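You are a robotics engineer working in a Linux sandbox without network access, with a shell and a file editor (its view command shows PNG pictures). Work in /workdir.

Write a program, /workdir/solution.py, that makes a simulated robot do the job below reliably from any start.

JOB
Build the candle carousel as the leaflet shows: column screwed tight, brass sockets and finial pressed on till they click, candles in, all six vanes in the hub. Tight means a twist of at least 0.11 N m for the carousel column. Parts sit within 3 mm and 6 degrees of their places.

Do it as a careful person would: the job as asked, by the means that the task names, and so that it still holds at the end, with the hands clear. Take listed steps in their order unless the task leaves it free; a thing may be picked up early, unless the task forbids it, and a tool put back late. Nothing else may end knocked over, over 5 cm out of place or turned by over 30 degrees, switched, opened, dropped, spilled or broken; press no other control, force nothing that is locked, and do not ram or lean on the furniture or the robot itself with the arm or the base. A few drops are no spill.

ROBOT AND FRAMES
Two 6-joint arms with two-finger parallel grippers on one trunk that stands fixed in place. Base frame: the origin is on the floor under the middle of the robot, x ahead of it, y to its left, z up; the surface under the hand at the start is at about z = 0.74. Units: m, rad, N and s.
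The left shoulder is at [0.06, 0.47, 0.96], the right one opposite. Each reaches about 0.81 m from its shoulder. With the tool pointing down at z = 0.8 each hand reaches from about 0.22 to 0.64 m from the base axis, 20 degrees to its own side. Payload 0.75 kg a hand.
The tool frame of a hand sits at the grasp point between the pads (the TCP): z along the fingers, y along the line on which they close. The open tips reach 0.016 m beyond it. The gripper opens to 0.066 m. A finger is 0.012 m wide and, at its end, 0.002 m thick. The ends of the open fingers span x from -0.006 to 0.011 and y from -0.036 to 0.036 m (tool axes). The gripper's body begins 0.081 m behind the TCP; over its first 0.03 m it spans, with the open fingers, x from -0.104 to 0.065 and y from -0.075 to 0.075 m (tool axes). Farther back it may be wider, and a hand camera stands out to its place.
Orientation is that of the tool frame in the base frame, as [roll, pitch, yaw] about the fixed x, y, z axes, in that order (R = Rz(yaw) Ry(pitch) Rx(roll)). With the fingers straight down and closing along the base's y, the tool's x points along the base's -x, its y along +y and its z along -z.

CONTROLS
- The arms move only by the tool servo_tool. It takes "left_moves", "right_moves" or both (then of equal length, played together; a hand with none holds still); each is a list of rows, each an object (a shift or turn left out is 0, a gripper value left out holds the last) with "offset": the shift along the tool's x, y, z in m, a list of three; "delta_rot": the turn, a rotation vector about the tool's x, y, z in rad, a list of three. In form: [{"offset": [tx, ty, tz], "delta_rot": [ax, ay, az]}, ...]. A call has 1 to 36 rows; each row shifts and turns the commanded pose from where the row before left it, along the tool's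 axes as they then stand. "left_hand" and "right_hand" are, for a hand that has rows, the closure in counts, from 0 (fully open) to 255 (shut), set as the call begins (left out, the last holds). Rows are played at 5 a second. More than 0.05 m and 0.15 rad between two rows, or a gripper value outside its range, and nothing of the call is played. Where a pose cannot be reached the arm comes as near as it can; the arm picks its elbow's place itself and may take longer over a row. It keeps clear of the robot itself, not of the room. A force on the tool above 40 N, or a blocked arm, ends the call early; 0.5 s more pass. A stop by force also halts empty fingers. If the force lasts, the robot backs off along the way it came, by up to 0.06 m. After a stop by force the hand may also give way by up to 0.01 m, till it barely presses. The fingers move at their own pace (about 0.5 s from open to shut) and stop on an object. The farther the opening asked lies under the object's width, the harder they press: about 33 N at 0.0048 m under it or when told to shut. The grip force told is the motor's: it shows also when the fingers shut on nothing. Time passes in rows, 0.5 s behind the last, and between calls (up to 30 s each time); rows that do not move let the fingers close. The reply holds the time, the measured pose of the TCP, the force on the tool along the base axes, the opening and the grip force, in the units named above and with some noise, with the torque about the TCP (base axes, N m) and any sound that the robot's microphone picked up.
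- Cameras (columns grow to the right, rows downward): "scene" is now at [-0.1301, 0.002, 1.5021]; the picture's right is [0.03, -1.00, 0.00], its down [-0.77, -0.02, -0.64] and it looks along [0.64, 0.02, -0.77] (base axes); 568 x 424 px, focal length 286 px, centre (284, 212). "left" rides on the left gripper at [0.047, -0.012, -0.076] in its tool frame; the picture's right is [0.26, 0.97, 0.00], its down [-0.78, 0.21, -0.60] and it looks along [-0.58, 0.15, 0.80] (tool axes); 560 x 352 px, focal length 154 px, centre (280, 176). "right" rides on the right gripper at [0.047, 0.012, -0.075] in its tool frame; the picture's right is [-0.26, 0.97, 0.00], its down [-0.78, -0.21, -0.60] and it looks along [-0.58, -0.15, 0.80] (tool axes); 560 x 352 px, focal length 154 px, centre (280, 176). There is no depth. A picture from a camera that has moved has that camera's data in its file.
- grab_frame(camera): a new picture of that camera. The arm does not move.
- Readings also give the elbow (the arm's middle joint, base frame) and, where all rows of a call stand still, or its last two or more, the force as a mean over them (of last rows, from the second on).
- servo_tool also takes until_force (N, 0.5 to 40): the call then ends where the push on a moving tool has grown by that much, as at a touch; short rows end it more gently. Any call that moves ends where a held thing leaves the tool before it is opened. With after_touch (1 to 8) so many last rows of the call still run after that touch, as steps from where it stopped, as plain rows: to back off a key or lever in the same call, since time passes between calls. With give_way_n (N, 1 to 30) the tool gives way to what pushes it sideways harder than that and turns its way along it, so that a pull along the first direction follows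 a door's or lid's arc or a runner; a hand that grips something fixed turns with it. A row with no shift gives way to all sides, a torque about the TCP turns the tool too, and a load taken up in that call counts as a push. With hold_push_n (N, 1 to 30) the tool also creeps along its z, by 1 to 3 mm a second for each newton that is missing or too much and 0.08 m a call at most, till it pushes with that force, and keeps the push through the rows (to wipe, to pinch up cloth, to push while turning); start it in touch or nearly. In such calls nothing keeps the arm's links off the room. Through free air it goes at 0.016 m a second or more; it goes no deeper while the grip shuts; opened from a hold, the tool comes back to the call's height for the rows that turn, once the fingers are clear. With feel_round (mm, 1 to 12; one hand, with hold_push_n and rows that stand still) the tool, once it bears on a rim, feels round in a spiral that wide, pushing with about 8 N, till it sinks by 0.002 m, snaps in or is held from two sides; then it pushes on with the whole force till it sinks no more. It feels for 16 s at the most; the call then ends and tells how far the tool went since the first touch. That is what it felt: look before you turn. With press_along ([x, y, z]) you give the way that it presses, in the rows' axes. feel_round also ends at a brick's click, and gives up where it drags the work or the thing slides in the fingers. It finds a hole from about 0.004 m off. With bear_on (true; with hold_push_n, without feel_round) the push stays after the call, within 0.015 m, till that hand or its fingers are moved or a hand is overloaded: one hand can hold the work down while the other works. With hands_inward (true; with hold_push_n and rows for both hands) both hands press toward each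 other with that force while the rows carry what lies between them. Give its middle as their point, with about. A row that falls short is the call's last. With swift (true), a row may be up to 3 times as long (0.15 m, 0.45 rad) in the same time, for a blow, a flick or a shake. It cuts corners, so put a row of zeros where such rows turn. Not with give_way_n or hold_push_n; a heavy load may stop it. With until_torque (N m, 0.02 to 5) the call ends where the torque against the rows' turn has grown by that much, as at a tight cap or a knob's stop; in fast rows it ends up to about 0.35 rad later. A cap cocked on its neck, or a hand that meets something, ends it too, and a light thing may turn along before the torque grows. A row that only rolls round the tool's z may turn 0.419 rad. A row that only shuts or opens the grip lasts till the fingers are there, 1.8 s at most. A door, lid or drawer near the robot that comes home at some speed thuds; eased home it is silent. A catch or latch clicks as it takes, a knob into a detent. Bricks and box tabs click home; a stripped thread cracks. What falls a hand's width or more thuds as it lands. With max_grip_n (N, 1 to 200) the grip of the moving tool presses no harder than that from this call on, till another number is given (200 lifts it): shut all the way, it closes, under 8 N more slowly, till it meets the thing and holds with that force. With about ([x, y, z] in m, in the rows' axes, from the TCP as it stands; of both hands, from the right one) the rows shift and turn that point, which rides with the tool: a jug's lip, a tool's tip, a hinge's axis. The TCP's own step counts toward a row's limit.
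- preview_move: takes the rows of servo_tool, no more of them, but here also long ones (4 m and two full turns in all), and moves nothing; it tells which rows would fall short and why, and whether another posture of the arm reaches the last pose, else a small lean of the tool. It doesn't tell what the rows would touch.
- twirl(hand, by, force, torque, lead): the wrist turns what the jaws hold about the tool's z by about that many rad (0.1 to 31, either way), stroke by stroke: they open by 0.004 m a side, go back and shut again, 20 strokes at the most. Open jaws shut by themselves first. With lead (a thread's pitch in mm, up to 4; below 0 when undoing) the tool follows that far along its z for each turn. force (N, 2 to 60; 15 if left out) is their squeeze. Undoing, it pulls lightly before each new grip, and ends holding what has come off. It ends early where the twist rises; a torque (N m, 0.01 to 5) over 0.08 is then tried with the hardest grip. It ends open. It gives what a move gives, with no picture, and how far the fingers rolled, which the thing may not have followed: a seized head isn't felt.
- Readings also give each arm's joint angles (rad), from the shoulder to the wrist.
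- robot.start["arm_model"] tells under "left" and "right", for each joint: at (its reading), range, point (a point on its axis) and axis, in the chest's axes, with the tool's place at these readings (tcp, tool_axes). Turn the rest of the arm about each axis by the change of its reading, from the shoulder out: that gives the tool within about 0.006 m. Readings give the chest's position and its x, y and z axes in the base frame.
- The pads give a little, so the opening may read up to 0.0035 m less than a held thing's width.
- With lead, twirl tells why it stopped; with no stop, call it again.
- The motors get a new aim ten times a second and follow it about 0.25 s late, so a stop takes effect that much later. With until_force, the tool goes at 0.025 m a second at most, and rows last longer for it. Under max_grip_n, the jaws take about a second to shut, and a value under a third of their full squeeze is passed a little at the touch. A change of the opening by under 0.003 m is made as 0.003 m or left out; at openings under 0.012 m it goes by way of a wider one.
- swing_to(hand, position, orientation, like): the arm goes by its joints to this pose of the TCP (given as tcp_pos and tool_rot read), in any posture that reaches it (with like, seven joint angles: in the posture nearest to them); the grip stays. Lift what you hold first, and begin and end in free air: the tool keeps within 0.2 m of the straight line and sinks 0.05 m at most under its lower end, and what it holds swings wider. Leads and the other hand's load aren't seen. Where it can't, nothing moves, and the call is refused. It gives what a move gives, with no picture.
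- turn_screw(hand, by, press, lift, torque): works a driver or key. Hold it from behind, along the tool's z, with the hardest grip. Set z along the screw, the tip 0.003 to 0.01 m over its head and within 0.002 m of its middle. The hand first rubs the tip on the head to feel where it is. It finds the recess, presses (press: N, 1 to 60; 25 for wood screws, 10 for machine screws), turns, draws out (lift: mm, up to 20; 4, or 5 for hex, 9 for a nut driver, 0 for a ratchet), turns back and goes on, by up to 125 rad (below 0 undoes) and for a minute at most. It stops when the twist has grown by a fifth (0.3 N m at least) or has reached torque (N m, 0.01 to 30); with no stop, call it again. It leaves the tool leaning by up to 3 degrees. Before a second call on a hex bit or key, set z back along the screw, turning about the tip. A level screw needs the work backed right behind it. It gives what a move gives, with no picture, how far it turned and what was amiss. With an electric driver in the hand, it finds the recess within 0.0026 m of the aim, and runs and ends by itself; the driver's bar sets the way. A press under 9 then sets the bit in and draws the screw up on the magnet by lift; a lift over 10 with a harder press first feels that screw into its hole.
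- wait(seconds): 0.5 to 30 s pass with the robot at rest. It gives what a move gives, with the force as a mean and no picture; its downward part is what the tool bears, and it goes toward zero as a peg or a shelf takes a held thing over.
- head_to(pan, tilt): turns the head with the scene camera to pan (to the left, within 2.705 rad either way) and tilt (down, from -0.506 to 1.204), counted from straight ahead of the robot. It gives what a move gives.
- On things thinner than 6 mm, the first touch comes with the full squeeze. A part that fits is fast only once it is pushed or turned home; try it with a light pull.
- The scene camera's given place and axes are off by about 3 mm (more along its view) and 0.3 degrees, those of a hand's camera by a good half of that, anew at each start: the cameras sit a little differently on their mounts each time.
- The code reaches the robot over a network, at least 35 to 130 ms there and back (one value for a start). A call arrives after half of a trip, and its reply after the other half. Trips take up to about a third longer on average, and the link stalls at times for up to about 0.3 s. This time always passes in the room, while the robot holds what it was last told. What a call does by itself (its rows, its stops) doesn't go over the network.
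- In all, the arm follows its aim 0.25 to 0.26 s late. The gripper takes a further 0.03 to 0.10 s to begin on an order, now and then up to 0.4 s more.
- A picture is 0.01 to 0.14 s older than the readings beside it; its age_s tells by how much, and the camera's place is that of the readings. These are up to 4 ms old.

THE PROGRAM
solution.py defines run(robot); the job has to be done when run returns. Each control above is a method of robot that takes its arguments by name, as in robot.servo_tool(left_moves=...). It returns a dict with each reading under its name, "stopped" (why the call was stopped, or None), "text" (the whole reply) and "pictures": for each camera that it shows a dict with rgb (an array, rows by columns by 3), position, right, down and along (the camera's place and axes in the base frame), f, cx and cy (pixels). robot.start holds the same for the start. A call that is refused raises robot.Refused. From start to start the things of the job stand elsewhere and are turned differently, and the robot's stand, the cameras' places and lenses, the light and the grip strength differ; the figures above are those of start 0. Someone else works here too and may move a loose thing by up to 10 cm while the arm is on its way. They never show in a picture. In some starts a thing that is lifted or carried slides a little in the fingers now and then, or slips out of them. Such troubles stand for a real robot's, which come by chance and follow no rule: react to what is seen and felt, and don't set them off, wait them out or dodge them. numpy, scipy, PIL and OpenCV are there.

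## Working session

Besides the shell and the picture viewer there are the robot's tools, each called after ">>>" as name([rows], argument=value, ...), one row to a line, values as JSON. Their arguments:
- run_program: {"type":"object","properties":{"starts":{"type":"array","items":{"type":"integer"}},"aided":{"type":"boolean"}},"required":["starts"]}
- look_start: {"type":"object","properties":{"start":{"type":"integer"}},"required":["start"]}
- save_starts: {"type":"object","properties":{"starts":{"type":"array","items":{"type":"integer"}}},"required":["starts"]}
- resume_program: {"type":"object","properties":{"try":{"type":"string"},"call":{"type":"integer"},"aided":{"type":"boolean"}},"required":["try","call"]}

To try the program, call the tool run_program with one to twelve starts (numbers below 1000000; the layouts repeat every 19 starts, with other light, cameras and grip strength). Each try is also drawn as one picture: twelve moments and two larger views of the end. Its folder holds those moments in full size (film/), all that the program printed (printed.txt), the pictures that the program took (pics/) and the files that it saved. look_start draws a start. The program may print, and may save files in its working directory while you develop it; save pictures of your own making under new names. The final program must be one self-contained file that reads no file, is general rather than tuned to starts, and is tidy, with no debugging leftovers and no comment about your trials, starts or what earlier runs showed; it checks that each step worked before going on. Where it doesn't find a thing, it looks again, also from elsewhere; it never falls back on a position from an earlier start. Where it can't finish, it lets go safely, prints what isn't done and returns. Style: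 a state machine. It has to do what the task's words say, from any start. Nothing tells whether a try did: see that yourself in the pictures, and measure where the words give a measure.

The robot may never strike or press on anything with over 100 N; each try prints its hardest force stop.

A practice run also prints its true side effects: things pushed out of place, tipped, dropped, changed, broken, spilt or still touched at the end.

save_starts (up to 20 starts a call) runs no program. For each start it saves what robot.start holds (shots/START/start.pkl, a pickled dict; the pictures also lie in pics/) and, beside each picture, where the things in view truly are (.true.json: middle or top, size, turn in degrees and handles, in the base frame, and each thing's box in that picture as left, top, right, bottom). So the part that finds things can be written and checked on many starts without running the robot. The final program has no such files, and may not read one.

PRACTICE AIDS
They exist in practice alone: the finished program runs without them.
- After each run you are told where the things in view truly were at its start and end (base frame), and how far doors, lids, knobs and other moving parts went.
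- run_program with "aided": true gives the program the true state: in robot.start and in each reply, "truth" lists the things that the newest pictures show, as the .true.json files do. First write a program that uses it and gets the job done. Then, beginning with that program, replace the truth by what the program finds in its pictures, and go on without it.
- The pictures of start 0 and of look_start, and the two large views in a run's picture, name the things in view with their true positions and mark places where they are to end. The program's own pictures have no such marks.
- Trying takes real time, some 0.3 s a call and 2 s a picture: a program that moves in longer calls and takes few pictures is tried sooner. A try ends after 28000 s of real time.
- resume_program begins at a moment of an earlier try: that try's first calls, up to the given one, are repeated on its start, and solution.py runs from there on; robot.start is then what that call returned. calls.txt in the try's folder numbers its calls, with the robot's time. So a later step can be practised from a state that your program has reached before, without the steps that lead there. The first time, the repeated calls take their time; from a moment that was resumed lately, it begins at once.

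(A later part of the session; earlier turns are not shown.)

>>> run_program(starts=[131,132,133,134,135,136,137,138])

```text
start 131: the program ran to its end; ended at 2451 s after 1555 calls; force stops 0; side effects: none; picture: runs/057_start131/film.png
truly, at the start (base frame, m): carousel foot middle [0.503, -0.02, 0.766], turned -90.0 degrees; chime candle middle [0.343, -0.35, 0.79], turned -90.0 degrees; chime candle middle [0.413, -0.35, 0.79], turned -90.0 degrees; chime candle middle [0.483, -0.35, 0.79], turned -90.0 degrees; chime candle middle [0.553, -0.35, 0.79], turned -90.0 degrees; fan hub middle [0.307, -0.16, 0.761], turned 74.0 degrees; fan vane middle [0.346, 0.362, 0.757], turned -62.0 degrees; fan vane middle [0.363, 0.225, 0.764], turned 0.0 degrees; fan vane middle [0.363, 0.15, 0.764], turned 0.0 degrees; fan vane middle [0.518, 0.3, 0.764], turned 0.0 degrees; fan vane middle [0.274, 0.168, 0.749], turned -94.0 degrees; fan vane middle [0.518, 0.15, 0.764], turned 0.0 degrees; carousel column middle [0.376, 0.079, 0.764], turned -39.0 degrees; candle socket middle [0.275, -0.386, 0.754], turned -55.0 degrees; candle socket middle [0.272, 0.042, 0.753], turned -131.0 degrees; candle socket middle [0.64, -0.324, 0.753], turned -108.0 degrees
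truly, at the end (base frame, m): carousel foot middle [0.455, -0.213, 0.766], turned -175.0 degrees; chime candle middle [0.415, -0.261, 0.819], turned 88.0 degrees; chime candle middle [0.503, -0.252, 0.819], turned 87.0 degrees; chime candle middle [0.407, -0.173, 0.819], turned 57.0 degrees; fan hub middle [0.455, -0.212, 0.919], turned 64.0 degrees; fan vane middle [0.389, -0.217, 0.928], turned -176.0 degrees; fan vane middle [0.418, -0.157, 0.928], turned 124.0 degrees; fan vane middle [0.484, -0.153, 0.928], turned 64.0 degrees; fan vane middle [0.426, -0.272, 0.928], turned -116.0 degrees; fan vane middle [0.492, -0.267, 0.928], turned -56.0 degrees; fan vane middle [0.521, -0.208, 0.928], turned 4.0 degrees; carousel column middle [0.455, -0.213, 0.86], turned -3.0 degrees; candle socket middle [0.407, -0.173, 0.781], turned -120.0 degrees; candle socket middle [0.415, -0.26, 0.781], turned 56.0 degrees; candle socket middle [0.494, -0.165, 0.781], turned 149.0 degrees; candle socket middle [0.502, -0.252, 0.781], turned -122.0 degrees
The carousel is built.

start 132: the program ran to its end; ended at 2729 s after 1829 calls; force stops 0; side effects: none; picture: runs/057_start132/film.png
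truly, at the start (base frame, m): carousel foot middle [0.503, 0.08, 0.766], turned -90.0 degrees; chime candle middle [0.343, -0.25, 0.79], turned -90.0 degrees; chime candle middle [0.413, -0.25, 0.79], turned -90.0 degrees; chime candle middle [0.483, -0.25, 0.79], turned -90.0 degrees; chime candle middle [0.553, -0.25, 0.79], turned -90.0 degrees; fan hub middle [0.525, -0.143, 0.761], turned -17.0 degrees; fan vane middle [0.383, 0.484, 0.751], turned -6.0 degrees; fan vane middle [0.363, 0.325, 0.764], turned 0.0 degrees; fan vane middle [0.287, 0.235, 0.751], turned -64.0 degrees; fan vane middle [0.518, 0.4, 0.764], turned 0.0 degrees; fan vane middle [0.518, 0.325, 0.764], turned 0.0 degrees; fan vane middle [0.619, 0.235, 0.751], turned -109.0 degrees; carousel column middle [0.521, 0.216, 0.767], turned 40.0 degrees; candle socket middle [0.521, -0.302, 0.763], turned -47.0 degrees; candle socket middle [0.594, -0.278, 0.763], turned -49.0 degrees; candle socket middle [0.62, -0.181, 0.754], turned 142.0 degrees
truly, at the end (base frame, m): carousel foot middle [0.407, 0.101, 0.766], turned 82.0 degrees; chime candle middle [0.457, 0.138, 0.819], turned 63.0 degrees; chime candle middle [0.444, 0.051, 0.819], turned 0.0 degrees; chime candle middle [0.357, 0.064, 0.819], turned -121.0 degrees; chime candle middle [0.37, 0.151, 0.819], turned 155.0 degrees; fan hub middle [0.407, 0.101, 0.919], turned -4.0 degrees; fan vane middle [0.378, 0.161, 0.928], turned 116.0 degrees; fan vane middle [0.435, 0.041, 0.928], turned -64.0 degrees; fan vane middle [0.444, 0.156, 0.928], turned 56.0 degrees; fan vane middle [0.34, 0.106, 0.928], turned 176.0 degrees; fan vane middle [0.473, 0.096, 0.928], turned -4.0 degrees; fan vane middle [0.369, 0.046, 0.928], turned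 -124.0 degrees; carousel column middle [0.407, 0.101, 0.86], turned -109.0 degrees; candle socket middle [0.357, 0.064, 0.781], turned 11.0 degrees; candle socket middle [0.37, 0.151, 0.781], turned -122.0 degrees; candle socket middle [0.457, 0.138, 0.781], turned 9.0 degrees
The carousel is built.

start 133: the program ran to its end; ended at 2475 s after 1681 calls; force stops 0; side effects: none; picture: runs/057_start133/film.png
truly, at the start (base frame, m): carousel foot middle [0.553, 0.13, 0.766], turned -90.0 degrees; chime candle middle [0.393, -0.2, 0.79], turned -90.0 degrees; chime candle middle [0.463, -0.2, 0.79], turned -90.0 degrees; chime candle middle [0.533, -0.2, 0.79], turned -90.0 degrees; chime candle middle [0.603, -0.2, 0.79], turned -90.0 degrees; fan hub middle [0.371, 0.096, 0.761], turned -13.0 degrees; fan vane middle [0.365, 0.188, 0.753], turned 10.0 degrees; fan vane middle [0.413, 0.375, 0.764], turned 0.0 degrees; fan vane middle [0.413, 0.3, 0.764], turned 0.0 degrees; fan vane middle [0.568, 0.45, 0.764], turned 0.0 degrees; fan vane middle [0.568, 0.375, 0.764], turned 0.0 degrees; fan vane middle [0.568, 0.3, 0.764], turned 0.0 degrees; carousel column middle [0.429, -0.077, 0.765], turned -164.0 degrees; candle socket middle [0.359, -0.102, 0.763], turned -11.0 degrees; candle socket middle [0.314, -0.26, 0.753], turned -86.0 degrees; candle socket middle [0.564, -0.066, 0.763], turned 2.0 degrees
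truly, at the end (base frame, m): carousel foot middle [0.413, 0.148, 0.766], turned -162.0 degrees; chime candle middle [0.468, 0.12, 0.819], turned -92.0 degrees; chime candle middle [0.385, 0.093, 0.819], turned -157.0 degrees; chime candle middle [0.44, 0.203, 0.819], turned -27.0 degrees; chime candle middle [0.357, 0.176, 0.819], turned 171.0 degrees; fan hub middle [0.412, 0.148, 0.919], turned -14.0 degrees; fan vane middle [0.431, 0.085, 0.928], turned -74.0 degrees; fan vane middle [0.367, 0.1, 0.928], turned -134.0 degrees; fan vane middle [0.477, 0.132, 0.928], turned -14.0 degrees; fan vane middle [0.348, 0.164, 0.928], turned 166.0 degrees; fan vane middle [0.394, 0.212, 0.928], turned 106.0 degrees; fan vane middle [0.458, 0.196, 0.928], turned 46.0 degrees; carousel column middle [0.413, 0.148, 0.86], turned -2.0 degrees; candle socket middle [0.468, 0.12, 0.781], turned 134.0 degrees; candle socket middle [0.357, 0.176, 0.782], turned 81.0 degrees; candle socket middle [0.385, 0.093, 0.781], turned -111.0 degrees
mount: stopped in row 9 (left hand): the held thing left the tool; the commanded pose is now the measured one
set_down: stopped in row 5 (right hand): the held thing left the tool; the commanded pose is now the measured one
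The carousel is built.

start 134: the program ran to its end; ended at 2066 s after 1415 calls; force stops 0; side effects: none; picture: runs/057_start134/film.png
truly, at the start (base frame, m): carousel foot middle [0.503, -0.02, 0.766], turned -90.0 degrees; chime candle middle [0.343, -0.35, 0.79], turned -90.0 degrees; chime candle middle [0.413, -0.35, 0.79], turned -90.0 degrees; chime candle middle [0.483, -0.35, 0.79], turned -90.0 degrees; chime candle middle [0.553, -0.35, 0.79], turned -90.0 degrees; fan hub middle [0.298, -0.007, 0.761], turned -81.0 degrees; fan vane middle [0.414, 0.435, 0.746], turned 148.0 degrees; fan vane middle [0.363, 0.225, 0.764], turned 0.0 degrees; fan vane middle [0.302, 0.101, 0.753], turned -57.0 degrees; fan vane middle [0.518, 0.3, 0.764], turned 0.0 degrees; fan vane middle [0.518, 0.225, 0.764], turned 0.0 degrees; fan vane middle [0.518, 0.15, 0.764], turned 0.0 degrees; carousel column middle [0.643, -0.175, 0.754], turned 8.0 degrees; candle socket middle [0.62, -0.345, 0.755], turned -114.0 degrees; candle socket middle [0.468, -0.404, 0.763], turned 4.0 degrees; candle socket middle [0.51, -0.156, 0.763], turned -153.0 degrees
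truly, at the end (base frame, m): carousel foot middle [0.367, -0.193, 0.766], turned -154.0 degrees; chime candle middle [0.387, -0.134, 0.819], turned -68.0 degrees; chime candle middle [0.308, -0.173, 0.819], turned 81.0 degrees; chime candle middle [0.347, -0.252, 0.819], turned -170.0 degrees; fan hub middle [0.367, -0.193, 0.919], turned -86.0 degrees; fan vane middle [0.312, -0.23, 0.928], turned -146.0 degrees; fan vane middle [0.427, -0.222, 0.928], turned -26.0 degrees; fan vane middle [0.422, -0.156, 0.928], turned 34.0 degrees; fan vane middle [0.372, -0.259, 0.928], turned -86.0 degrees; fan vane middle [0.307, -0.164, 0.928], turned 154.0 degrees; fan vane middle [0.363, -0.127, 0.928], turned 94.0 degrees; carousel column middle [0.367, -0.193, 0.86], turned -161.0 degrees; candle socket middle [0.347, -0.252, 0.781], turned 38.0 degrees; candle socket middle [0.387, -0.134, 0.781], turned -158.0 degrees; candle socket middle [0.308, -0.173, 0.782], turned 55.0 degrees; brass finial middle [0.367, -0.193, 0.955], turned 93.0 degrees
The carousel is built.

start 135: the program ran to its end; ended at 2212 s after 1407 calls; force stops 0; side effects: none; picture: runs/057_start135/film.png
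truly, at the start (base frame, m): carousel foot middle [0.503, 0.044, 0.766], turned -90.0 degrees; chime candle middle [0.342, -0.285, 0.79], turned -90.0 degrees; chime candle middle [0.412, -0.285, 0.79], turned -90.0 degrees; chime candle middle [0.482, -0.285, 0.79], turned -90.0 degrees; chime candle middle [0.552, -0.286, 0.79], turned -90.0 degrees; fan hub middle [0.327, -0.056, 0.761], turned -5.0 degrees; fan vane middle [0.441, 0.498, 0.746], turned -10.0 degrees; fan vane middle [0.364, 0.29, 0.764], turned 0.0 degrees; fan vane middle [0.303, 0.138, 0.753], turned -37.0 degrees; fan vane middle [0.337, 0.418, 0.753], turned -154.0 degrees; fan vane middle [0.519, 0.289, 0.764], turned 0.0 degrees; fan vane middle [0.519, 0.214, 0.764], turned 0.0 degrees; carousel column middle [0.592, -0.082, 0.764], turned 150.0 degrees; candle socket middle [0.656, -0.231, 0.753], turned -114.0 degrees; candle socket middle [0.293, -0.129, 0.763], turned 177.0 degrees; candle socket middle [0.328, -0.184, 0.763], turned -109.0 degrees
truly, at the end (base frame, m): carousel foot middle [0.414, -0.125, 0.766], turned -74.0 degrees; chime candle middle [0.36, -0.096, 0.819], turned 43.0 degrees; chime candle middle [0.443, -0.071, 0.819], turned -72.0 degrees; chime candle middle [0.384, -0.18, 0.819], turned 89.0 degrees; fan hub middle [0.414, -0.126, 0.919], turned -37.0 degrees; fan vane middle [0.353, -0.152, 0.928], turned -157.0 degrees; fan vane middle [0.467, -0.165, 0.928], turned -37.0 degrees; fan vane middle [0.475, -0.099, 0.928], turned 23.0 degrees; fan vane middle [0.406, -0.192, 0.928], turned -97.0 degrees; fan vane middle [0.361, -0.086, 0.928], turned 143.0 degrees; fan vane middle [0.421, -0.06, 0.928], turned 83.0 degrees; carousel column middle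 [0.414, -0.125, 0.86], turned 126.0 degrees; candle socket middle [0.384, -0.18, 0.781], turned 117.0 degrees; candle socket middle [0.359, -0.096, 0.781], turned -137.0 degrees; brass finial middle [0.414, -0.125, 0.955], turned 104.0 degrees; lavender pane middle [0.603, 0.57, 0.807], turned -90.0 degrees
grasp: the hand has met something
The carousel is built.

start 136: the program ran to its end; ended at 2390 s after 1521 calls; force stops 0; side effects: none; picture: runs/057_start136/film.png
truly, at the start (base frame, m): carousel foot middle [0.548, 0.018, 0.766], turned -89.0 degrees; chime candle middle [0.392, -0.315, 0.79], turned -89.0 degrees; chime candle middle [0.462, -0.314, 0.79], turned -89.0 degrees; chime candle middle [0.532, -0.313, 0.79], turned -89.0 degrees; chime candle middle [0.602, -0.312, 0.79], turned -89.0 degrees; fan hub middle [0.41, -0.368, 0.761], turned 177.0 degrees; fan vane middle [0.334, 0.435, 0.748], turned -126.0 degrees; fan vane middle [0.405, 0.261, 0.764], turned 1.0 degrees; fan vane middle [0.406, 0.186, 0.764], turned 1.0 degrees; fan vane middle [0.546, 0.379, 0.753], turned -64.0 degrees; fan vane middle [0.559, 0.263, 0.764], turned 1.0 degrees; fan vane middle [0.561, 0.188, 0.764], turned 1.0 degrees; carousel column middle [0.592, -0.177, 0.764], turned 3.0 degrees; candle socket middle [0.394, -0.19, 0.763], turned -93.0 degrees; candle socket middle [0.323, -0.214, 0.755], turned -133.0 degrees; candle socket middle [0.543, -0.352, 0.763], turned -78.0 degrees
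truly, at the end (base frame, m): carousel foot middle [0.44, -0.163, 0.766], turned 170.0 degrees; chime candle middle [0.404, -0.113, 0.819], turned 22.0 degrees; chime candle middle [0.491, -0.128, 0.819], turned -143.0 degrees; chime candle middle [0.476, -0.214, 0.819], turned -161.0 degrees; chime candle middle [0.39, -0.199, 0.819], turned -45.0 degrees; fan hub middle [0.44, -0.163, 0.919], turned 109.0 degrees; fan vane middle [0.396, -0.213, 0.928], turned -131.0 degrees; fan vane middle [0.419, -0.1, 0.928], turned 109.0 degrees; fan vane middle [0.484, -0.114, 0.928], turned 49.0 degrees; fan vane middle [0.375, -0.15, 0.928], turned 169.0 degrees; fan vane middle [0.461, -0.226, 0.928], turned -71.0 degrees; fan vane middle [0.505, -0.176, 0.928], turned -11.0 degrees; carousel column middle [0.44, -0.163, 0.86], turned 43.0 degrees; candle socket middle [0.405, -0.113, 0.781], turned 18.0 degrees; candle socket middle [0.491, -0.128, 0.781], turned -87.0 degrees; candle socket middle [0.39, -0.199, 0.781], turned -169.0 degrees
set_down: stopped in row 5 (right hand): the held thing left the tool; the commanded pose is now the measured one
mount: stopped in row 6 (right hand): the held thing left the tool; the commanded pose is now the measured one
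The carousel is built.

start 137: the program ran to its end; ended at 2379 s after 1545 calls; force stops 0; side effects: none; picture: runs/057_start137/film.png
truly, at the start (base frame, m): carousel foot middle [0.603, 0.18, 0.766], turned -90.0 degrees; chime candle middle [0.443, -0.15, 0.79], turned -90.0 degrees; chime candle middle [0.513, -0.15, 0.79], turned -90.0 degrees; chime candle middle [0.583, -0.15, 0.79], turned -90.0 degrees; chime candle middle [0.653, -0.15, 0.79], turned -90.0 degrees; fan hub middle [0.487, -0.209, 0.761], turned 9.0 degrees; fan vane middle [0.443, 0.571, 0.751], turned -159.0 degrees; fan vane middle [0.368, 0.377, 0.749], turned -81.0 degrees; fan vane middle [0.463, 0.35, 0.764], turned 0.0 degrees; fan vane middle [0.645, 0.532, 0.753], turned -116.0 degrees; fan vane middle [0.618, 0.425, 0.764], turned 0.0 degrees; fan vane middle [0.618, 0.35, 0.764], turned 0.0 degrees; carousel column middle [0.375, 0.078, 0.761], turned 87.0 degrees; candle socket middle [0.407, 0.26, 0.763], turned 91.0 degrees; candle socket middle [0.524, 0.046, 0.763], turned -150.0 degrees; candle socket middle [0.657, -0.19, 0.763], turned 141.0 degrees
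truly, at the end (base frame, m): carousel foot middle [0.474, 0.192, 0.766], turned 104.0 degrees; chime candle middle [0.442, 0.139, 0.819], turned -107.0 degrees; chime candle middle [0.506, 0.244, 0.819], turned 126.0 degrees; chime candle middle [0.421, 0.223, 0.819], turned 169.0 degrees; fan hub middle [0.474, 0.191, 0.919], turned 47.0 degrees; fan vane middle [0.41, 0.206, 0.928], turned 167.0 degrees; fan vane middle [0.52, 0.24, 0.928], turned 47.0 degrees; fan vane middle [0.539, 0.176, 0.928], turned -13.0 degrees; fan vane middle [0.455, 0.255, 0.928], turned 107.0 degrees; fan vane middle [0.429, 0.143, 0.928], turned -133.0 degrees; fan vane middle [0.494, 0.128, 0.928], turned -73.0 degrees; carousel column middle [0.474, 0.192, 0.86], turned -82.0 degrees; candle socket middle [0.506, 0.245, 0.781], turned -108.0 degrees; candle socket middle [0.527, 0.159, 0.781], turned -127.0 degrees; candle socket middle [0.421, 0.224, 0.781], turned -10.0 degrees; candle socket middle [0.442, 0.139, 0.781], turned 169.0 degrees
The carousel is built.

start 138: the program ran to its end; ended at 2097 s after 1399 calls; force stops 0; side effects: none; picture: runs/057_start138/film.png
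truly, at the start (base frame, m): carousel foot middle [0.553, 0.03, 0.766], turned -90.0 degrees; chime candle middle [0.393, -0.3, 0.79], turned -90.0 degrees; chime candle middle [0.463, -0.3, 0.79], turned -90.0 degrees; chime candle middle [0.533, -0.3, 0.79], turned -90.0 degrees; chime candle middle [0.603, -0.3, 0.79], turned -90.0 degrees; fan hub middle [0.517, -0.219, 0.761], turned 114.0 degrees; fan vane middle [0.413, 0.35, 0.764], turned 0.0 degrees; fan vane middle [0.413, 0.275, 0.764], turned 0.0 degrees; fan vane middle [0.358, 0.176, 0.756], turned 15.0 degrees; fan vane middle [0.565, 0.427, 0.75], turned -177.0 degrees; fan vane middle [0.412, 0.46, 0.746], turned 141.0 degrees; fan vane middle [0.568, 0.2, 0.764], turned 0.0 degrees; carousel column middle [0.34, -0.171, 0.762], turned 84.0 degrees; candle socket middle [0.307, 0.059, 0.753], turned -151.0 degrees; candle socket middle [0.657, -0.377, 0.753], turned 171.0 degrees; candle socket middle [0.559, -0.132, 0.763], turned -15.0 degrees
truly, at the end (base frame, m): carousel foot middle [0.413, -0.162, 0.766], turned 44.0 degrees; chime candle middle [0.474, -0.163, 0.819], turned -86.0 degrees; chime candle middle [0.351, -0.161, 0.819], turned -50.0 degrees; fan hub middle [0.412, -0.162, 0.919], turned 75.0 degrees; fan vane middle [0.459, -0.209, 0.928], turned -45.0 degrees; fan vane middle [0.366, -0.115, 0.928], turned 135.0 degrees; fan vane middle [0.477, -0.145, 0.928], turned 15.0 degrees; fan vane middle [0.395, -0.226, 0.928], turned -105.0 degrees; fan vane middle [0.348, -0.179, 0.928], turned -165.0 degrees; fan vane middle [0.43, -0.098, 0.928], turned 75.0 degrees; carousel column middle [0.413, -0.162, 0.86], turned -15.0 degrees; candle socket middle [0.351, -0.161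, 0.781], turned -113.0 degrees; candle socket middle [0.475, -0.163, 0.781], turned 124.0 degrees; candle socket middle [0.414, -0.1, 0.781], turned 96.0 degrees; brass finial middle [0.413, -0.162, 0.955], turned -18.0 degrees
The carousel is built.
```

```bash
cd /workdir && cmp solution.py dev/bak/057/final.py && echo same && wc -l solution.py && ls runs | tail -12 && free -g
```

```text
same
2732 solution.py
056_start108
056_start109
056_start110
056_start111
057_start131
057_start132
057_start133
057_start134
057_start135
057_start136
057_start137
057_start138
               total        used        free      shared  buff/cache   available
Mem:               3           0           3           0           0           3
Swap:              0           0           0
```

>>> run_program(starts=[139,140,141,142,143,144,145,146])

```text
start 139: the program ran to its end; ended at 2074 s after 1403 calls; force stops 0; side effects: none; picture: runs/058_start139/film.png
truly, at the start (base frame, m): carousel foot middle [0.503, -0.09, 0.766], turned -90.0 degrees; chime candle middle [0.343, -0.42, 0.79], turned -90.0 degrees; chime candle middle [0.413, -0.42, 0.79], turned -90.0 degrees; chime candle middle [0.483, -0.42, 0.79], turned -90.0 degrees; chime candle middle [0.553, -0.42, 0.79], turned -90.0 degrees; fan hub middle [0.587, -0.244, 0.761], turned 42.0 degrees; fan vane middle [0.42, 0.387, 0.746], turned 9.0 degrees; fan vane middle [0.363, 0.155, 0.764], turned 0.0 degrees; fan vane middle [0.363, 0.08, 0.764], turned 0.0 degrees; fan vane middle [0.518, 0.23, 0.764], turned 0.0 degrees; fan vane middle [0.518, 0.155, 0.764], turned 0.0 degrees; fan vane middle [0.518, 0.08, 0.764], turned 0.0 degrees; carousel column middle [0.346, -0.043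, 0.764], turned 117.0 degrees; candle socket middle [0.335, -0.241, 0.763], turned -124.0 degrees; candle socket middle [0.444, -0.325, 0.763], turned 83.0 degrees; candle socket middle [0.504, -0.213, 0.763], turned -119.0 degrees
truly, at the end (base frame, m): carousel foot middle [0.363, -0.192, 0.766], turned -91.0 degrees; chime candle middle [0.408, -0.149, 0.819], turned -115.0 degrees; chime candle middle [0.407, -0.236, 0.819], turned 142.0 degrees; chime candle middle [0.32, -0.147, 0.819], turned 50.0 degrees; chime candle middle [0.319, -0.235, 0.819], turned 94.0 degrees; fan hub middle [0.363, -0.192, 0.919], turned 91.0 degrees; fan vane middle [0.307, -0.226, 0.928], turned -149.0 degrees; fan vane middle [0.422, -0.224, 0.928], turned -29.0 degrees; fan vane middle [0.42, -0.158, 0.928], turned 31.0 degrees; fan vane middle [0.365, -0.258, 0.928], turned -89.0 degrees; fan vane middle [0.306, -0.16, 0.928], turned 151.0 degrees; fan vane middle [0.362, -0.126, 0.928], turned 91.0 degrees; carousel column middle [0.363, -0.192, 0.86], turned 46.0 degrees; candle socket middle [0.406, -0.236, 0.781], turned 92.0 degrees; candle socket middle [0.32, -0.147, 0.781], turned 114.0 degrees; candle socket middle [0.408, -0.148, 0.781], turned -129.0 degrees
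lift: stopped in row 5 (right hand): the held thing left the tool; the commanded pose is now the measured one
The carousel is built.

start 140: the program ran to its end; ended at 2731 s after 1759 calls; force stops 0; side effects: none; picture: runs/058_start140/film.png
truly, at the start (base frame, m): carousel foot middle [0.553, 0.03, 0.766], turned -90.0 degrees; chime candle middle [0.393, -0.3, 0.79], turned -90.0 degrees; chime candle middle [0.463, -0.3, 0.79], turned -90.0 degrees; chime candle middle [0.533, -0.3, 0.79], turned -90.0 degrees; chime candle middle [0.603, -0.3, 0.79], turned -90.0 degrees; fan hub middle [0.329, -0.373, 0.757], turned 147.0 degrees; fan vane middle [0.342, 0.387, 0.751], turned 30.0 degrees; fan vane middle [0.478, 0.481, 0.746], turned 14.0 degrees; fan vane middle [0.363, 0.126, 0.753], turned -37.0 degrees; fan vane middle [0.568, 0.35, 0.764], turned 0.0 degrees; fan vane middle [0.731, 0.291, 0.746], turned 140.0 degrees; fan vane middle [0.568, 0.2, 0.764], turned 0.0 degrees; carousel column middle [0.386, 0.017, 0.764], turned -176.0 degrees; candle socket middle [0.669, -0.209, 0.754], turned -70.0 degrees; candle socket middle [0.669, -0.328, 0.754], turned 119.0 degrees; candle socket middle [0.445, -0.118, 0.763], turned -89.0 degrees
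truly, at the end (base frame, m): carousel foot middle [0.415, -0.138, 0.766], turned 166.0 degrees; chime candle middle [0.383, -0.085, 0.819], turned -64.0 degrees; chime candle middle [0.447, -0.191, 0.819], turned 117.0 degrees; chime candle middle [0.362, -0.171, 0.819], turned -171.0 degrees; fan hub middle [0.415, -0.138, 0.919], turned 78.0 degrees; fan vane middle [0.366, -0.093, 0.928], turned 138.0 degrees; fan vane middle [0.401, -0.203, 0.928], turned -102.0 degrees; fan vane middle [0.478, -0.118, 0.928], turned 18.0 degrees; fan vane middle [0.464, -0.183, 0.928], turned -42.0 degrees; fan vane middle [0.352, -0.158, 0.928], turned -162.0 degrees; fan vane middle [0.429, -0.073, 0.928], turned 78.0 degrees; carousel column middle [0.415, -0.138, 0.86], turned -61.0 degrees; candle socket middle [0.447, -0.191, 0.782], turned -144.0 degrees; candle socket middle [0.362, -0.17, 0.781], turned 173.0 degrees; candle socket middle [0.468, -0.106, 0.781], turned -171.0 degrees; candle socket middle [0.383, -0.085, 0.781], turned -142.0 degrees
lift: stopped in row 6 (left hand): the held thing left the tool; the commanded pose is now the measured one
mount: stopped in row 6 (right hand): the held thing left the tool; the commanded pose is now the measured one
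The carousel is built.

start 141: the program ran to its end; ended at 2235 s after 1481 calls; force stops 0; side effects: none; picture: runs/058_start141/film.png
truly, at the start (base frame, m): carousel foot middle [0.559, 0.143, 0.766], turned -90.0 degrees; chime candle middle [0.396, -0.186, 0.79], turned -90.0 degrees; chime candle middle [0.466, -0.186, 0.79], turned -90.0 degrees; chime candle middle [0.536, -0.187, 0.79], turned -90.0 degrees; chime candle middle [0.606, -0.187, 0.79], turned -90.0 degrees; fan hub middle [0.401, -0.003, 0.761], turned -65.0 degrees; fan vane middle [0.349, 0.491, 0.751], turned 43.0 degrees; fan vane middle [0.42, 0.389, 0.764], turned 0.0 degrees; fan vane middle [0.31, 0.251, 0.746], turned -97.0 degrees; fan vane middle [0.576, 0.463, 0.764], turned 0.0 degrees; fan vane middle [0.575, 0.388, 0.764], turned 0.0 degrees; fan vane middle [0.575, 0.313, 0.764], turned 0.0 degrees; carousel column middle [0.549, -0.348, 0.754], turned -81.0 degrees; candle socket middle [0.512, -0.017, 0.763], turned -48.0 degrees; candle socket middle [0.605, -0.148, 0.763], turned 99.0 degrees; candle socket middle [0.4, -0.297, 0.753], turned 122.0 degrees
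truly, at the end (base frame, m): carousel foot middle [0.425, 0.154, 0.766], turned 131.0 degrees; chime candle middle [0.488, 0.149, 0.819], turned -10.0 degrees; chime candle middle [0.421, 0.092, 0.819], turned -54.0 degrees; chime candle middle [0.429, 0.216, 0.819], turned -163.0 degrees; chime candle middle [0.364, 0.158, 0.819], turned -116.0 degrees; fan hub middle [0.425, 0.153, 0.919], turned 67.0 degrees; fan vane middle [0.385, 0.206, 0.928], turned 127.0 degrees; fan vane middle [0.4, 0.092, 0.928], turned -113.0 degrees; fan vane middle [0.465, 0.101, 0.928], turned -53.0 degrees; fan vane middle [0.359, 0.145, 0.928], turned -173.0 degrees; fan vane middle [0.451, 0.214, 0.928], turned 67.0 degrees; fan vane middle [0.491, 0.161, 0.928], turned 7.0 degrees; carousel column middle [0.425, 0.154, 0.86], turned -161.0 degrees; candle socket middle [0.487, 0.15, 0.781], turned -65.0 degrees; candle socket middle [0.421, 0.092, 0.781], turned 52.0 degrees; candle socket middle [0.364, 0.158, 0.782], turned -103.0 degrees
The carousel is built.

start 142: the program ran to its end; ended at 2039 s after 1348 calls; force stops 0; side effects: none; picture: runs/058_start142/film.png
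truly, at the start (base frame, m): carousel foot middle [0.503, -0.07, 0.766], turned -90.0 degrees; chime candle middle [0.343, -0.4, 0.79], turned -90.0 degrees; chime candle middle [0.413, -0.4, 0.79], turned -90.0 degrees; chime candle middle [0.483, -0.4, 0.79], turned -90.0 degrees; chime candle middle [0.553, -0.4, 0.79], turned -90.0 degrees; fan hub middle [0.28, -0.343, 0.759], turned -72.0 degrees; fan vane middle [0.363, 0.25, 0.764], turned 0.0 degrees; fan vane middle [0.363, 0.175, 0.764], turned 0.0 degrees; fan vane middle [0.404, 0.378, 0.746], turned 143.0 degrees; fan vane middle [0.518, 0.25, 0.764], turned 0.0 degrees; fan vane middle [0.518, 0.175, 0.764], turned 0.0 degrees; fan vane middle [0.518, 0.1, 0.764], turned 0.0 degrees; carousel column middle [0.642, -0.408, 0.754], turned -36.0 degrees; candle socket middle [0.276, -0.24, 0.754], turned 92.0 degrees; candle socket middle [0.324, -0.178, 0.763], turned 37.0 degrees; candle socket middle [0.481, -0.495, 0.753], turned 152.0 degrees
truly, at the end (base frame, m): carousel foot middle [0.463, -0.171, 0.766], turned -135.0 degrees; chime candle middle [0.401, -0.171, 0.819], turned -59.0 degrees; chime candle middle [0.464, -0.109, 0.819], turned -50.0 degrees; chime candle middle [0.525, -0.172, 0.819], turned -82.0 degrees; chime candle middle [0.463, -0.233, 0.819], turned 155.0 degrees; fan hub middle [0.463, -0.171, 0.919], turned -140.0 degrees; fan vane middle [0.401, -0.149, 0.928], turned 160.0 degrees; fan vane middle [0.451, -0.106, 0.928], turned 100.0 degrees; fan vane middle [0.413, -0.214, 0.928], turned -140.0 degrees; fan vane middle [0.475, -0.236, 0.928], turned -80.0 degrees; fan vane middle [0.525, -0.194, 0.928], turned -20.0 degrees; fan vane middle [0.514, -0.129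, 0.928], turned 40.0 degrees; carousel column middle [0.463, -0.171, 0.86], turned -126.0 degrees; candle socket middle [0.463, -0.233, 0.781], turned 49.0 degrees; candle socket middle [0.525, -0.171, 0.781], turned -108.0 degrees; candle socket middle [0.401, -0.171, 0.782], turned -140.0 degrees
The carousel is built.

start 143: the program ran to its end; ended at 2327 s after 1512 calls; force stops 0; side effects: none; picture: runs/058_start143/film.png
truly, at the start (base frame, m): carousel foot middle [0.493, 0.08, 0.766], turned -88.0 degrees; chime candle middle [0.344, -0.256, 0.79], turned -88.0 degrees; chime candle middle [0.414, -0.253, 0.79], turned -88.0 degrees; chime candle middle [0.484, -0.251, 0.79], turned -88.0 degrees; chime candle middle [0.554, -0.249, 0.79], turned -88.0 degrees; fan hub middle [0.34, 0.135, 0.761], turned -12.0 degrees; fan vane middle [0.342, 0.395, 0.764], turned 2.0 degrees; fan vane middle [0.345, 0.32, 0.764], turned 2.0 degrees; fan vane middle [0.347, 0.245, 0.764], turned 2.0 degrees; fan vane middle [0.582, 0.393, 0.751], turned 152.0 degrees; fan vane middle [0.5, 0.325, 0.764], turned 2.0 degrees; fan vane middle [0.502, 0.25, 0.764], turned 2.0 degrees; carousel column middle [0.4, -0.329, 0.755], turned 166.0 degrees; candle socket middle [0.321, -0.293, 0.763], turned 81.0 degrees; candle socket middle [0.561, -0.338, 0.753], turned 4.0 degrees; candle socket middle [0.332, 0.039, 0.763], turned 14.0 degrees
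truly, at the end (base frame, m): carousel foot middle [0.362, -0.112, 0.766], turned 111.0 degrees; chime candle middle [0.387, -0.056, 0.819], turned -103.0 degrees; chime candle middle [0.418, -0.138, 0.819], turned -84.0 degrees; chime candle middle [0.305, -0.086, 0.819], turned 47.0 degrees; chime candle middle [0.336, -0.169, 0.819], turned -12.0 degrees; fan hub middle [0.361, -0.112, 0.919], turned -68.0 degrees; fan vane middle [0.296, -0.103, 0.928], turned 172.0 degrees; fan vane middle [0.336, -0.051, 0.928], turned 112.0 degrees; fan vane middle [0.402, -0.06, 0.928], turned 52.0 degrees; fan vane middle [0.321, -0.165, 0.928], turned -128.0 degrees; fan vane middle [0.387, -0.173, 0.928], turned -68.0 degrees; fan vane middle [0.427, -0.121, 0.928], turned -8.0 degrees; carousel column middle [0.362, -0.112, 0.86], turned -117.0 degrees; candle socket middle [0.305, -0.086, 0.781], turned -78.0 degrees; candle socket middle [0.336, -0.168, 0.782], turned 76.0 degrees; candle socket middle [0.387, -0.055, 0.781], turned -77.0 degrees
mount: a pose is out of reach
The carousel is built.

start 144: the program ran to its end; ended at 2030 s after 1398 calls; force stops 0; side effects: none; picture: runs/058_start144/film.png
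truly, at the start (base frame, m): carousel foot middle [0.496, -0.012, 0.766], turned -89.0 degrees; chime candle middle [0.342, -0.345, 0.79], turned -89.0 degrees; chime candle middle [0.412, -0.343, 0.79], turned -89.0 degrees; chime candle middle [0.482, -0.342, 0.79], turned -89.0 degrees; chime candle middle [0.552, -0.341, 0.79], turned -89.0 degrees; fan hub middle [0.344, -0.085, 0.761], turned -56.0 degrees; fan vane middle [0.345, 0.388, 0.751], turned -153.0 degrees; fan vane middle [0.352, 0.231, 0.764], turned 1.0 degrees; fan vane middle [0.272, 0.038, 0.75], turned -88.0 degrees; fan vane middle [0.506, 0.308, 0.764], turned 1.0 degrees; fan vane middle [0.507, 0.233, 0.764], turned 1.0 degrees; fan vane middle [0.508, 0.158, 0.764], turned 1.0 degrees; carousel column middle [0.359, 0.083, 0.764], turned -159.0 degrees; candle socket middle [0.36, -0.179, 0.763], turned -110.0 degrees; candle socket middle [0.3, -0.307, 0.763], turned 66.0 degrees; candle socket middle [0.63, -0.397, 0.753], turned -84.0 degrees
truly, at the end (base frame, m): carousel foot middle [0.448, -0.205, 0.766], turned -94.0 degrees; chime candle middle [0.402, -0.246, 0.819], turned 79.0 degrees; chime candle middle [0.495, -0.164, 0.819], turned -75.0 degrees; chime candle middle [0.408, -0.158, 0.819], turned -66.0 degrees; fan hub middle [0.449, -0.205, 0.919], turned -63.0 degrees; fan vane middle [0.413, -0.26, 0.928], turned -123.0 degrees; fan vane middle [0.479, -0.264, 0.928], turned -63.0 degrees; fan vane middle [0.485, -0.149, 0.928], turned 57.0 degrees; fan vane middle [0.383, -0.201, 0.928], turned 177.0 degrees; fan vane middle [0.419, -0.145, 0.928], turned 117.0 degrees; fan vane middle [0.515, -0.208, 0.928], turned -3.0 degrees; carousel column middle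 [0.448, -0.205, 0.86], turned 71.0 degrees; candle socket middle [0.408, -0.158, 0.782], turned 49.0 degrees; candle socket middle [0.402, -0.246, 0.781], turned 111.0 degrees; candle socket middle [0.495, -0.164, 0.782], turned -69.0 degrees; brass finial middle [0.448, -0.205, 0.955], turned 4.0 degrees
The carousel is built.

start 145: the program ran to its end; ended at 2461 s after 1600 calls; force stops 0; side effects: none; picture: runs/058_start145/film.png
truly, at the start (base frame, m): carousel foot middle [0.553, 0.03, 0.766], turned -90.0 degrees; chime candle middle [0.393, -0.3, 0.79], turned -90.0 degrees; chime candle middle [0.463, -0.3, 0.79], turned -90.0 degrees; chime candle middle [0.533, -0.3, 0.79], turned -90.0 degrees; chime candle middle [0.603, -0.3, 0.79], turned -90.0 degrees; fan hub middle [0.477, -0.386, 0.75], turned -151.0 degrees; fan vane middle [0.32, 0.337, 0.747], turned 87.0 degrees; fan vane middle [0.342, 0.057, 0.753], turned -67.0 degrees; fan vane middle [0.323, 0.194, 0.751], turned 67.0 degrees; fan vane middle [0.568, 0.35, 0.764], turned 0.0 degrees; fan vane middle [0.568, 0.275, 0.764], turned 0.0 degrees; fan vane middle [0.568, 0.2, 0.764], turned 0.0 degrees; carousel column middle [0.646, -0.098, 0.764], turned 142.0 degrees; candle socket middle [0.308, -0.178, 0.753], turned 88.0 degrees; candle socket middle [0.463, -0.15, 0.763], turned 47.0 degrees; candle socket middle [0.373, -0.125, 0.763], turned 177.0 degrees
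truly, at the end (base frame, m): carousel foot middle [0.448, -0.157, 0.766], turned -145.0 degrees; chime candle middle [0.459, -0.096, 0.819], turned -72.0 degrees; chime candle middle [0.387, -0.147, 0.819], turned -49.0 degrees; fan hub middle [0.448, -0.157, 0.919], turned -53.0 degrees; fan vane middle [0.383, -0.165, 0.928], turned -173.0 degrees; fan vane middle [0.475, -0.096, 0.928], turned 67.0 degrees; fan vane middle [0.514, -0.149, 0.928], turned 7.0 degrees; fan vane middle [0.422, -0.218, 0.928], turned -113.0 degrees; fan vane middle [0.488, -0.21, 0.928], turned -53.0 degrees; fan vane middle [0.409, -0.104, 0.928], turned 127.0 degrees; carousel column middle [0.448, -0.157, 0.86], turned 118.0 degrees; candle socket middle [0.438, -0.218, 0.781], turned 6.0 degrees; candle socket middle [0.459, -0.096, 0.781], turned 150.0 degrees; candle socket middle [0.387, -0.147, 0.781], turned -152.0 degrees; brass finial middle [0.448, -0.157, 0.955], turned 145.0 degrees
The carousel is built.

start 146: the program ran to its end; ended at 2277 s after 1467 calls; force stops 0; side effects: none; picture: runs/058_start146/film.png
truly, at the start (base frame, m): carousel foot middle [0.558, 0.138, 0.766], turned -90.0 degrees; chime candle middle [0.396, -0.191, 0.79], turned -90.0 degrees; chime candle middle [0.466, -0.191, 0.79], turned -90.0 degrees; chime candle middle [0.536, -0.192, 0.79], turned -90.0 degrees; chime candle middle [0.606, -0.192, 0.79], turned -90.0 degrees; fan hub middle [0.375, -0.275, 0.755], turned 28.0 degrees; fan vane middle [0.368, 0.557, 0.751], turned 0.0 degrees; fan vane middle [0.419, 0.384, 0.764], turned 0.0 degrees; fan vane middle [0.419, 0.309, 0.764], turned 0.0 degrees; fan vane middle [0.575, 0.458, 0.764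], turned 0.0 degrees; fan vane middle [0.62, 0.507, 0.753], turned 174.0 degrees; fan vane middle [0.574, 0.308, 0.764], turned 0.0 degrees; carousel column middle [0.359, 0.046, 0.764], turned -178.0 degrees; candle socket middle [0.377, 0.196, 0.763], turned -16.0 degrees; candle socket middle [0.534, -0.292, 0.753], turned 105.0 degrees; candle socket middle [0.651, -0.239, 0.763], turned 70.0 degrees
truly, at the end (base frame, m): carousel foot middle [0.41, 0.108, 0.766], turned 162.0 degrees; chime candle middle [0.466, 0.136, 0.819], turned 89.0 degrees; chime candle middle [0.355, 0.08, 0.819], turned -32.0 degrees; chime candle middle [0.382, 0.163, 0.819], turned -158.0 degrees; fan hub middle [0.411, 0.108, 0.919], turned -15.0 degrees; fan vane middle [0.347, 0.125, 0.928], turned 165.0 degrees; fan vane middle [0.458, 0.154, 0.928], turned 45.0 degrees; fan vane middle [0.475, 0.09, 0.928], turned -15.0 degrees; fan vane middle [0.364, 0.061, 0.928], turned -135.0 degrees; fan vane middle [0.394, 0.172, 0.928], turned 105.0 degrees; fan vane middle [0.427, 0.043, 0.928], turned -75.0 degrees; carousel column middle [0.41, 0.108, 0.86], turned 147.0 degrees; candle socket middle [0.466, 0.136, 0.781], turned 104.0 degrees; candle socket middle [0.355, 0.08, 0.781], turned -16.0 degrees; candle socket middle [0.382, 0.163, 0.781], turned 80.0 degrees; brass finial middle [0.41, 0.108, 0.955], turned 89.0 degrees
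The carousel is built.
```

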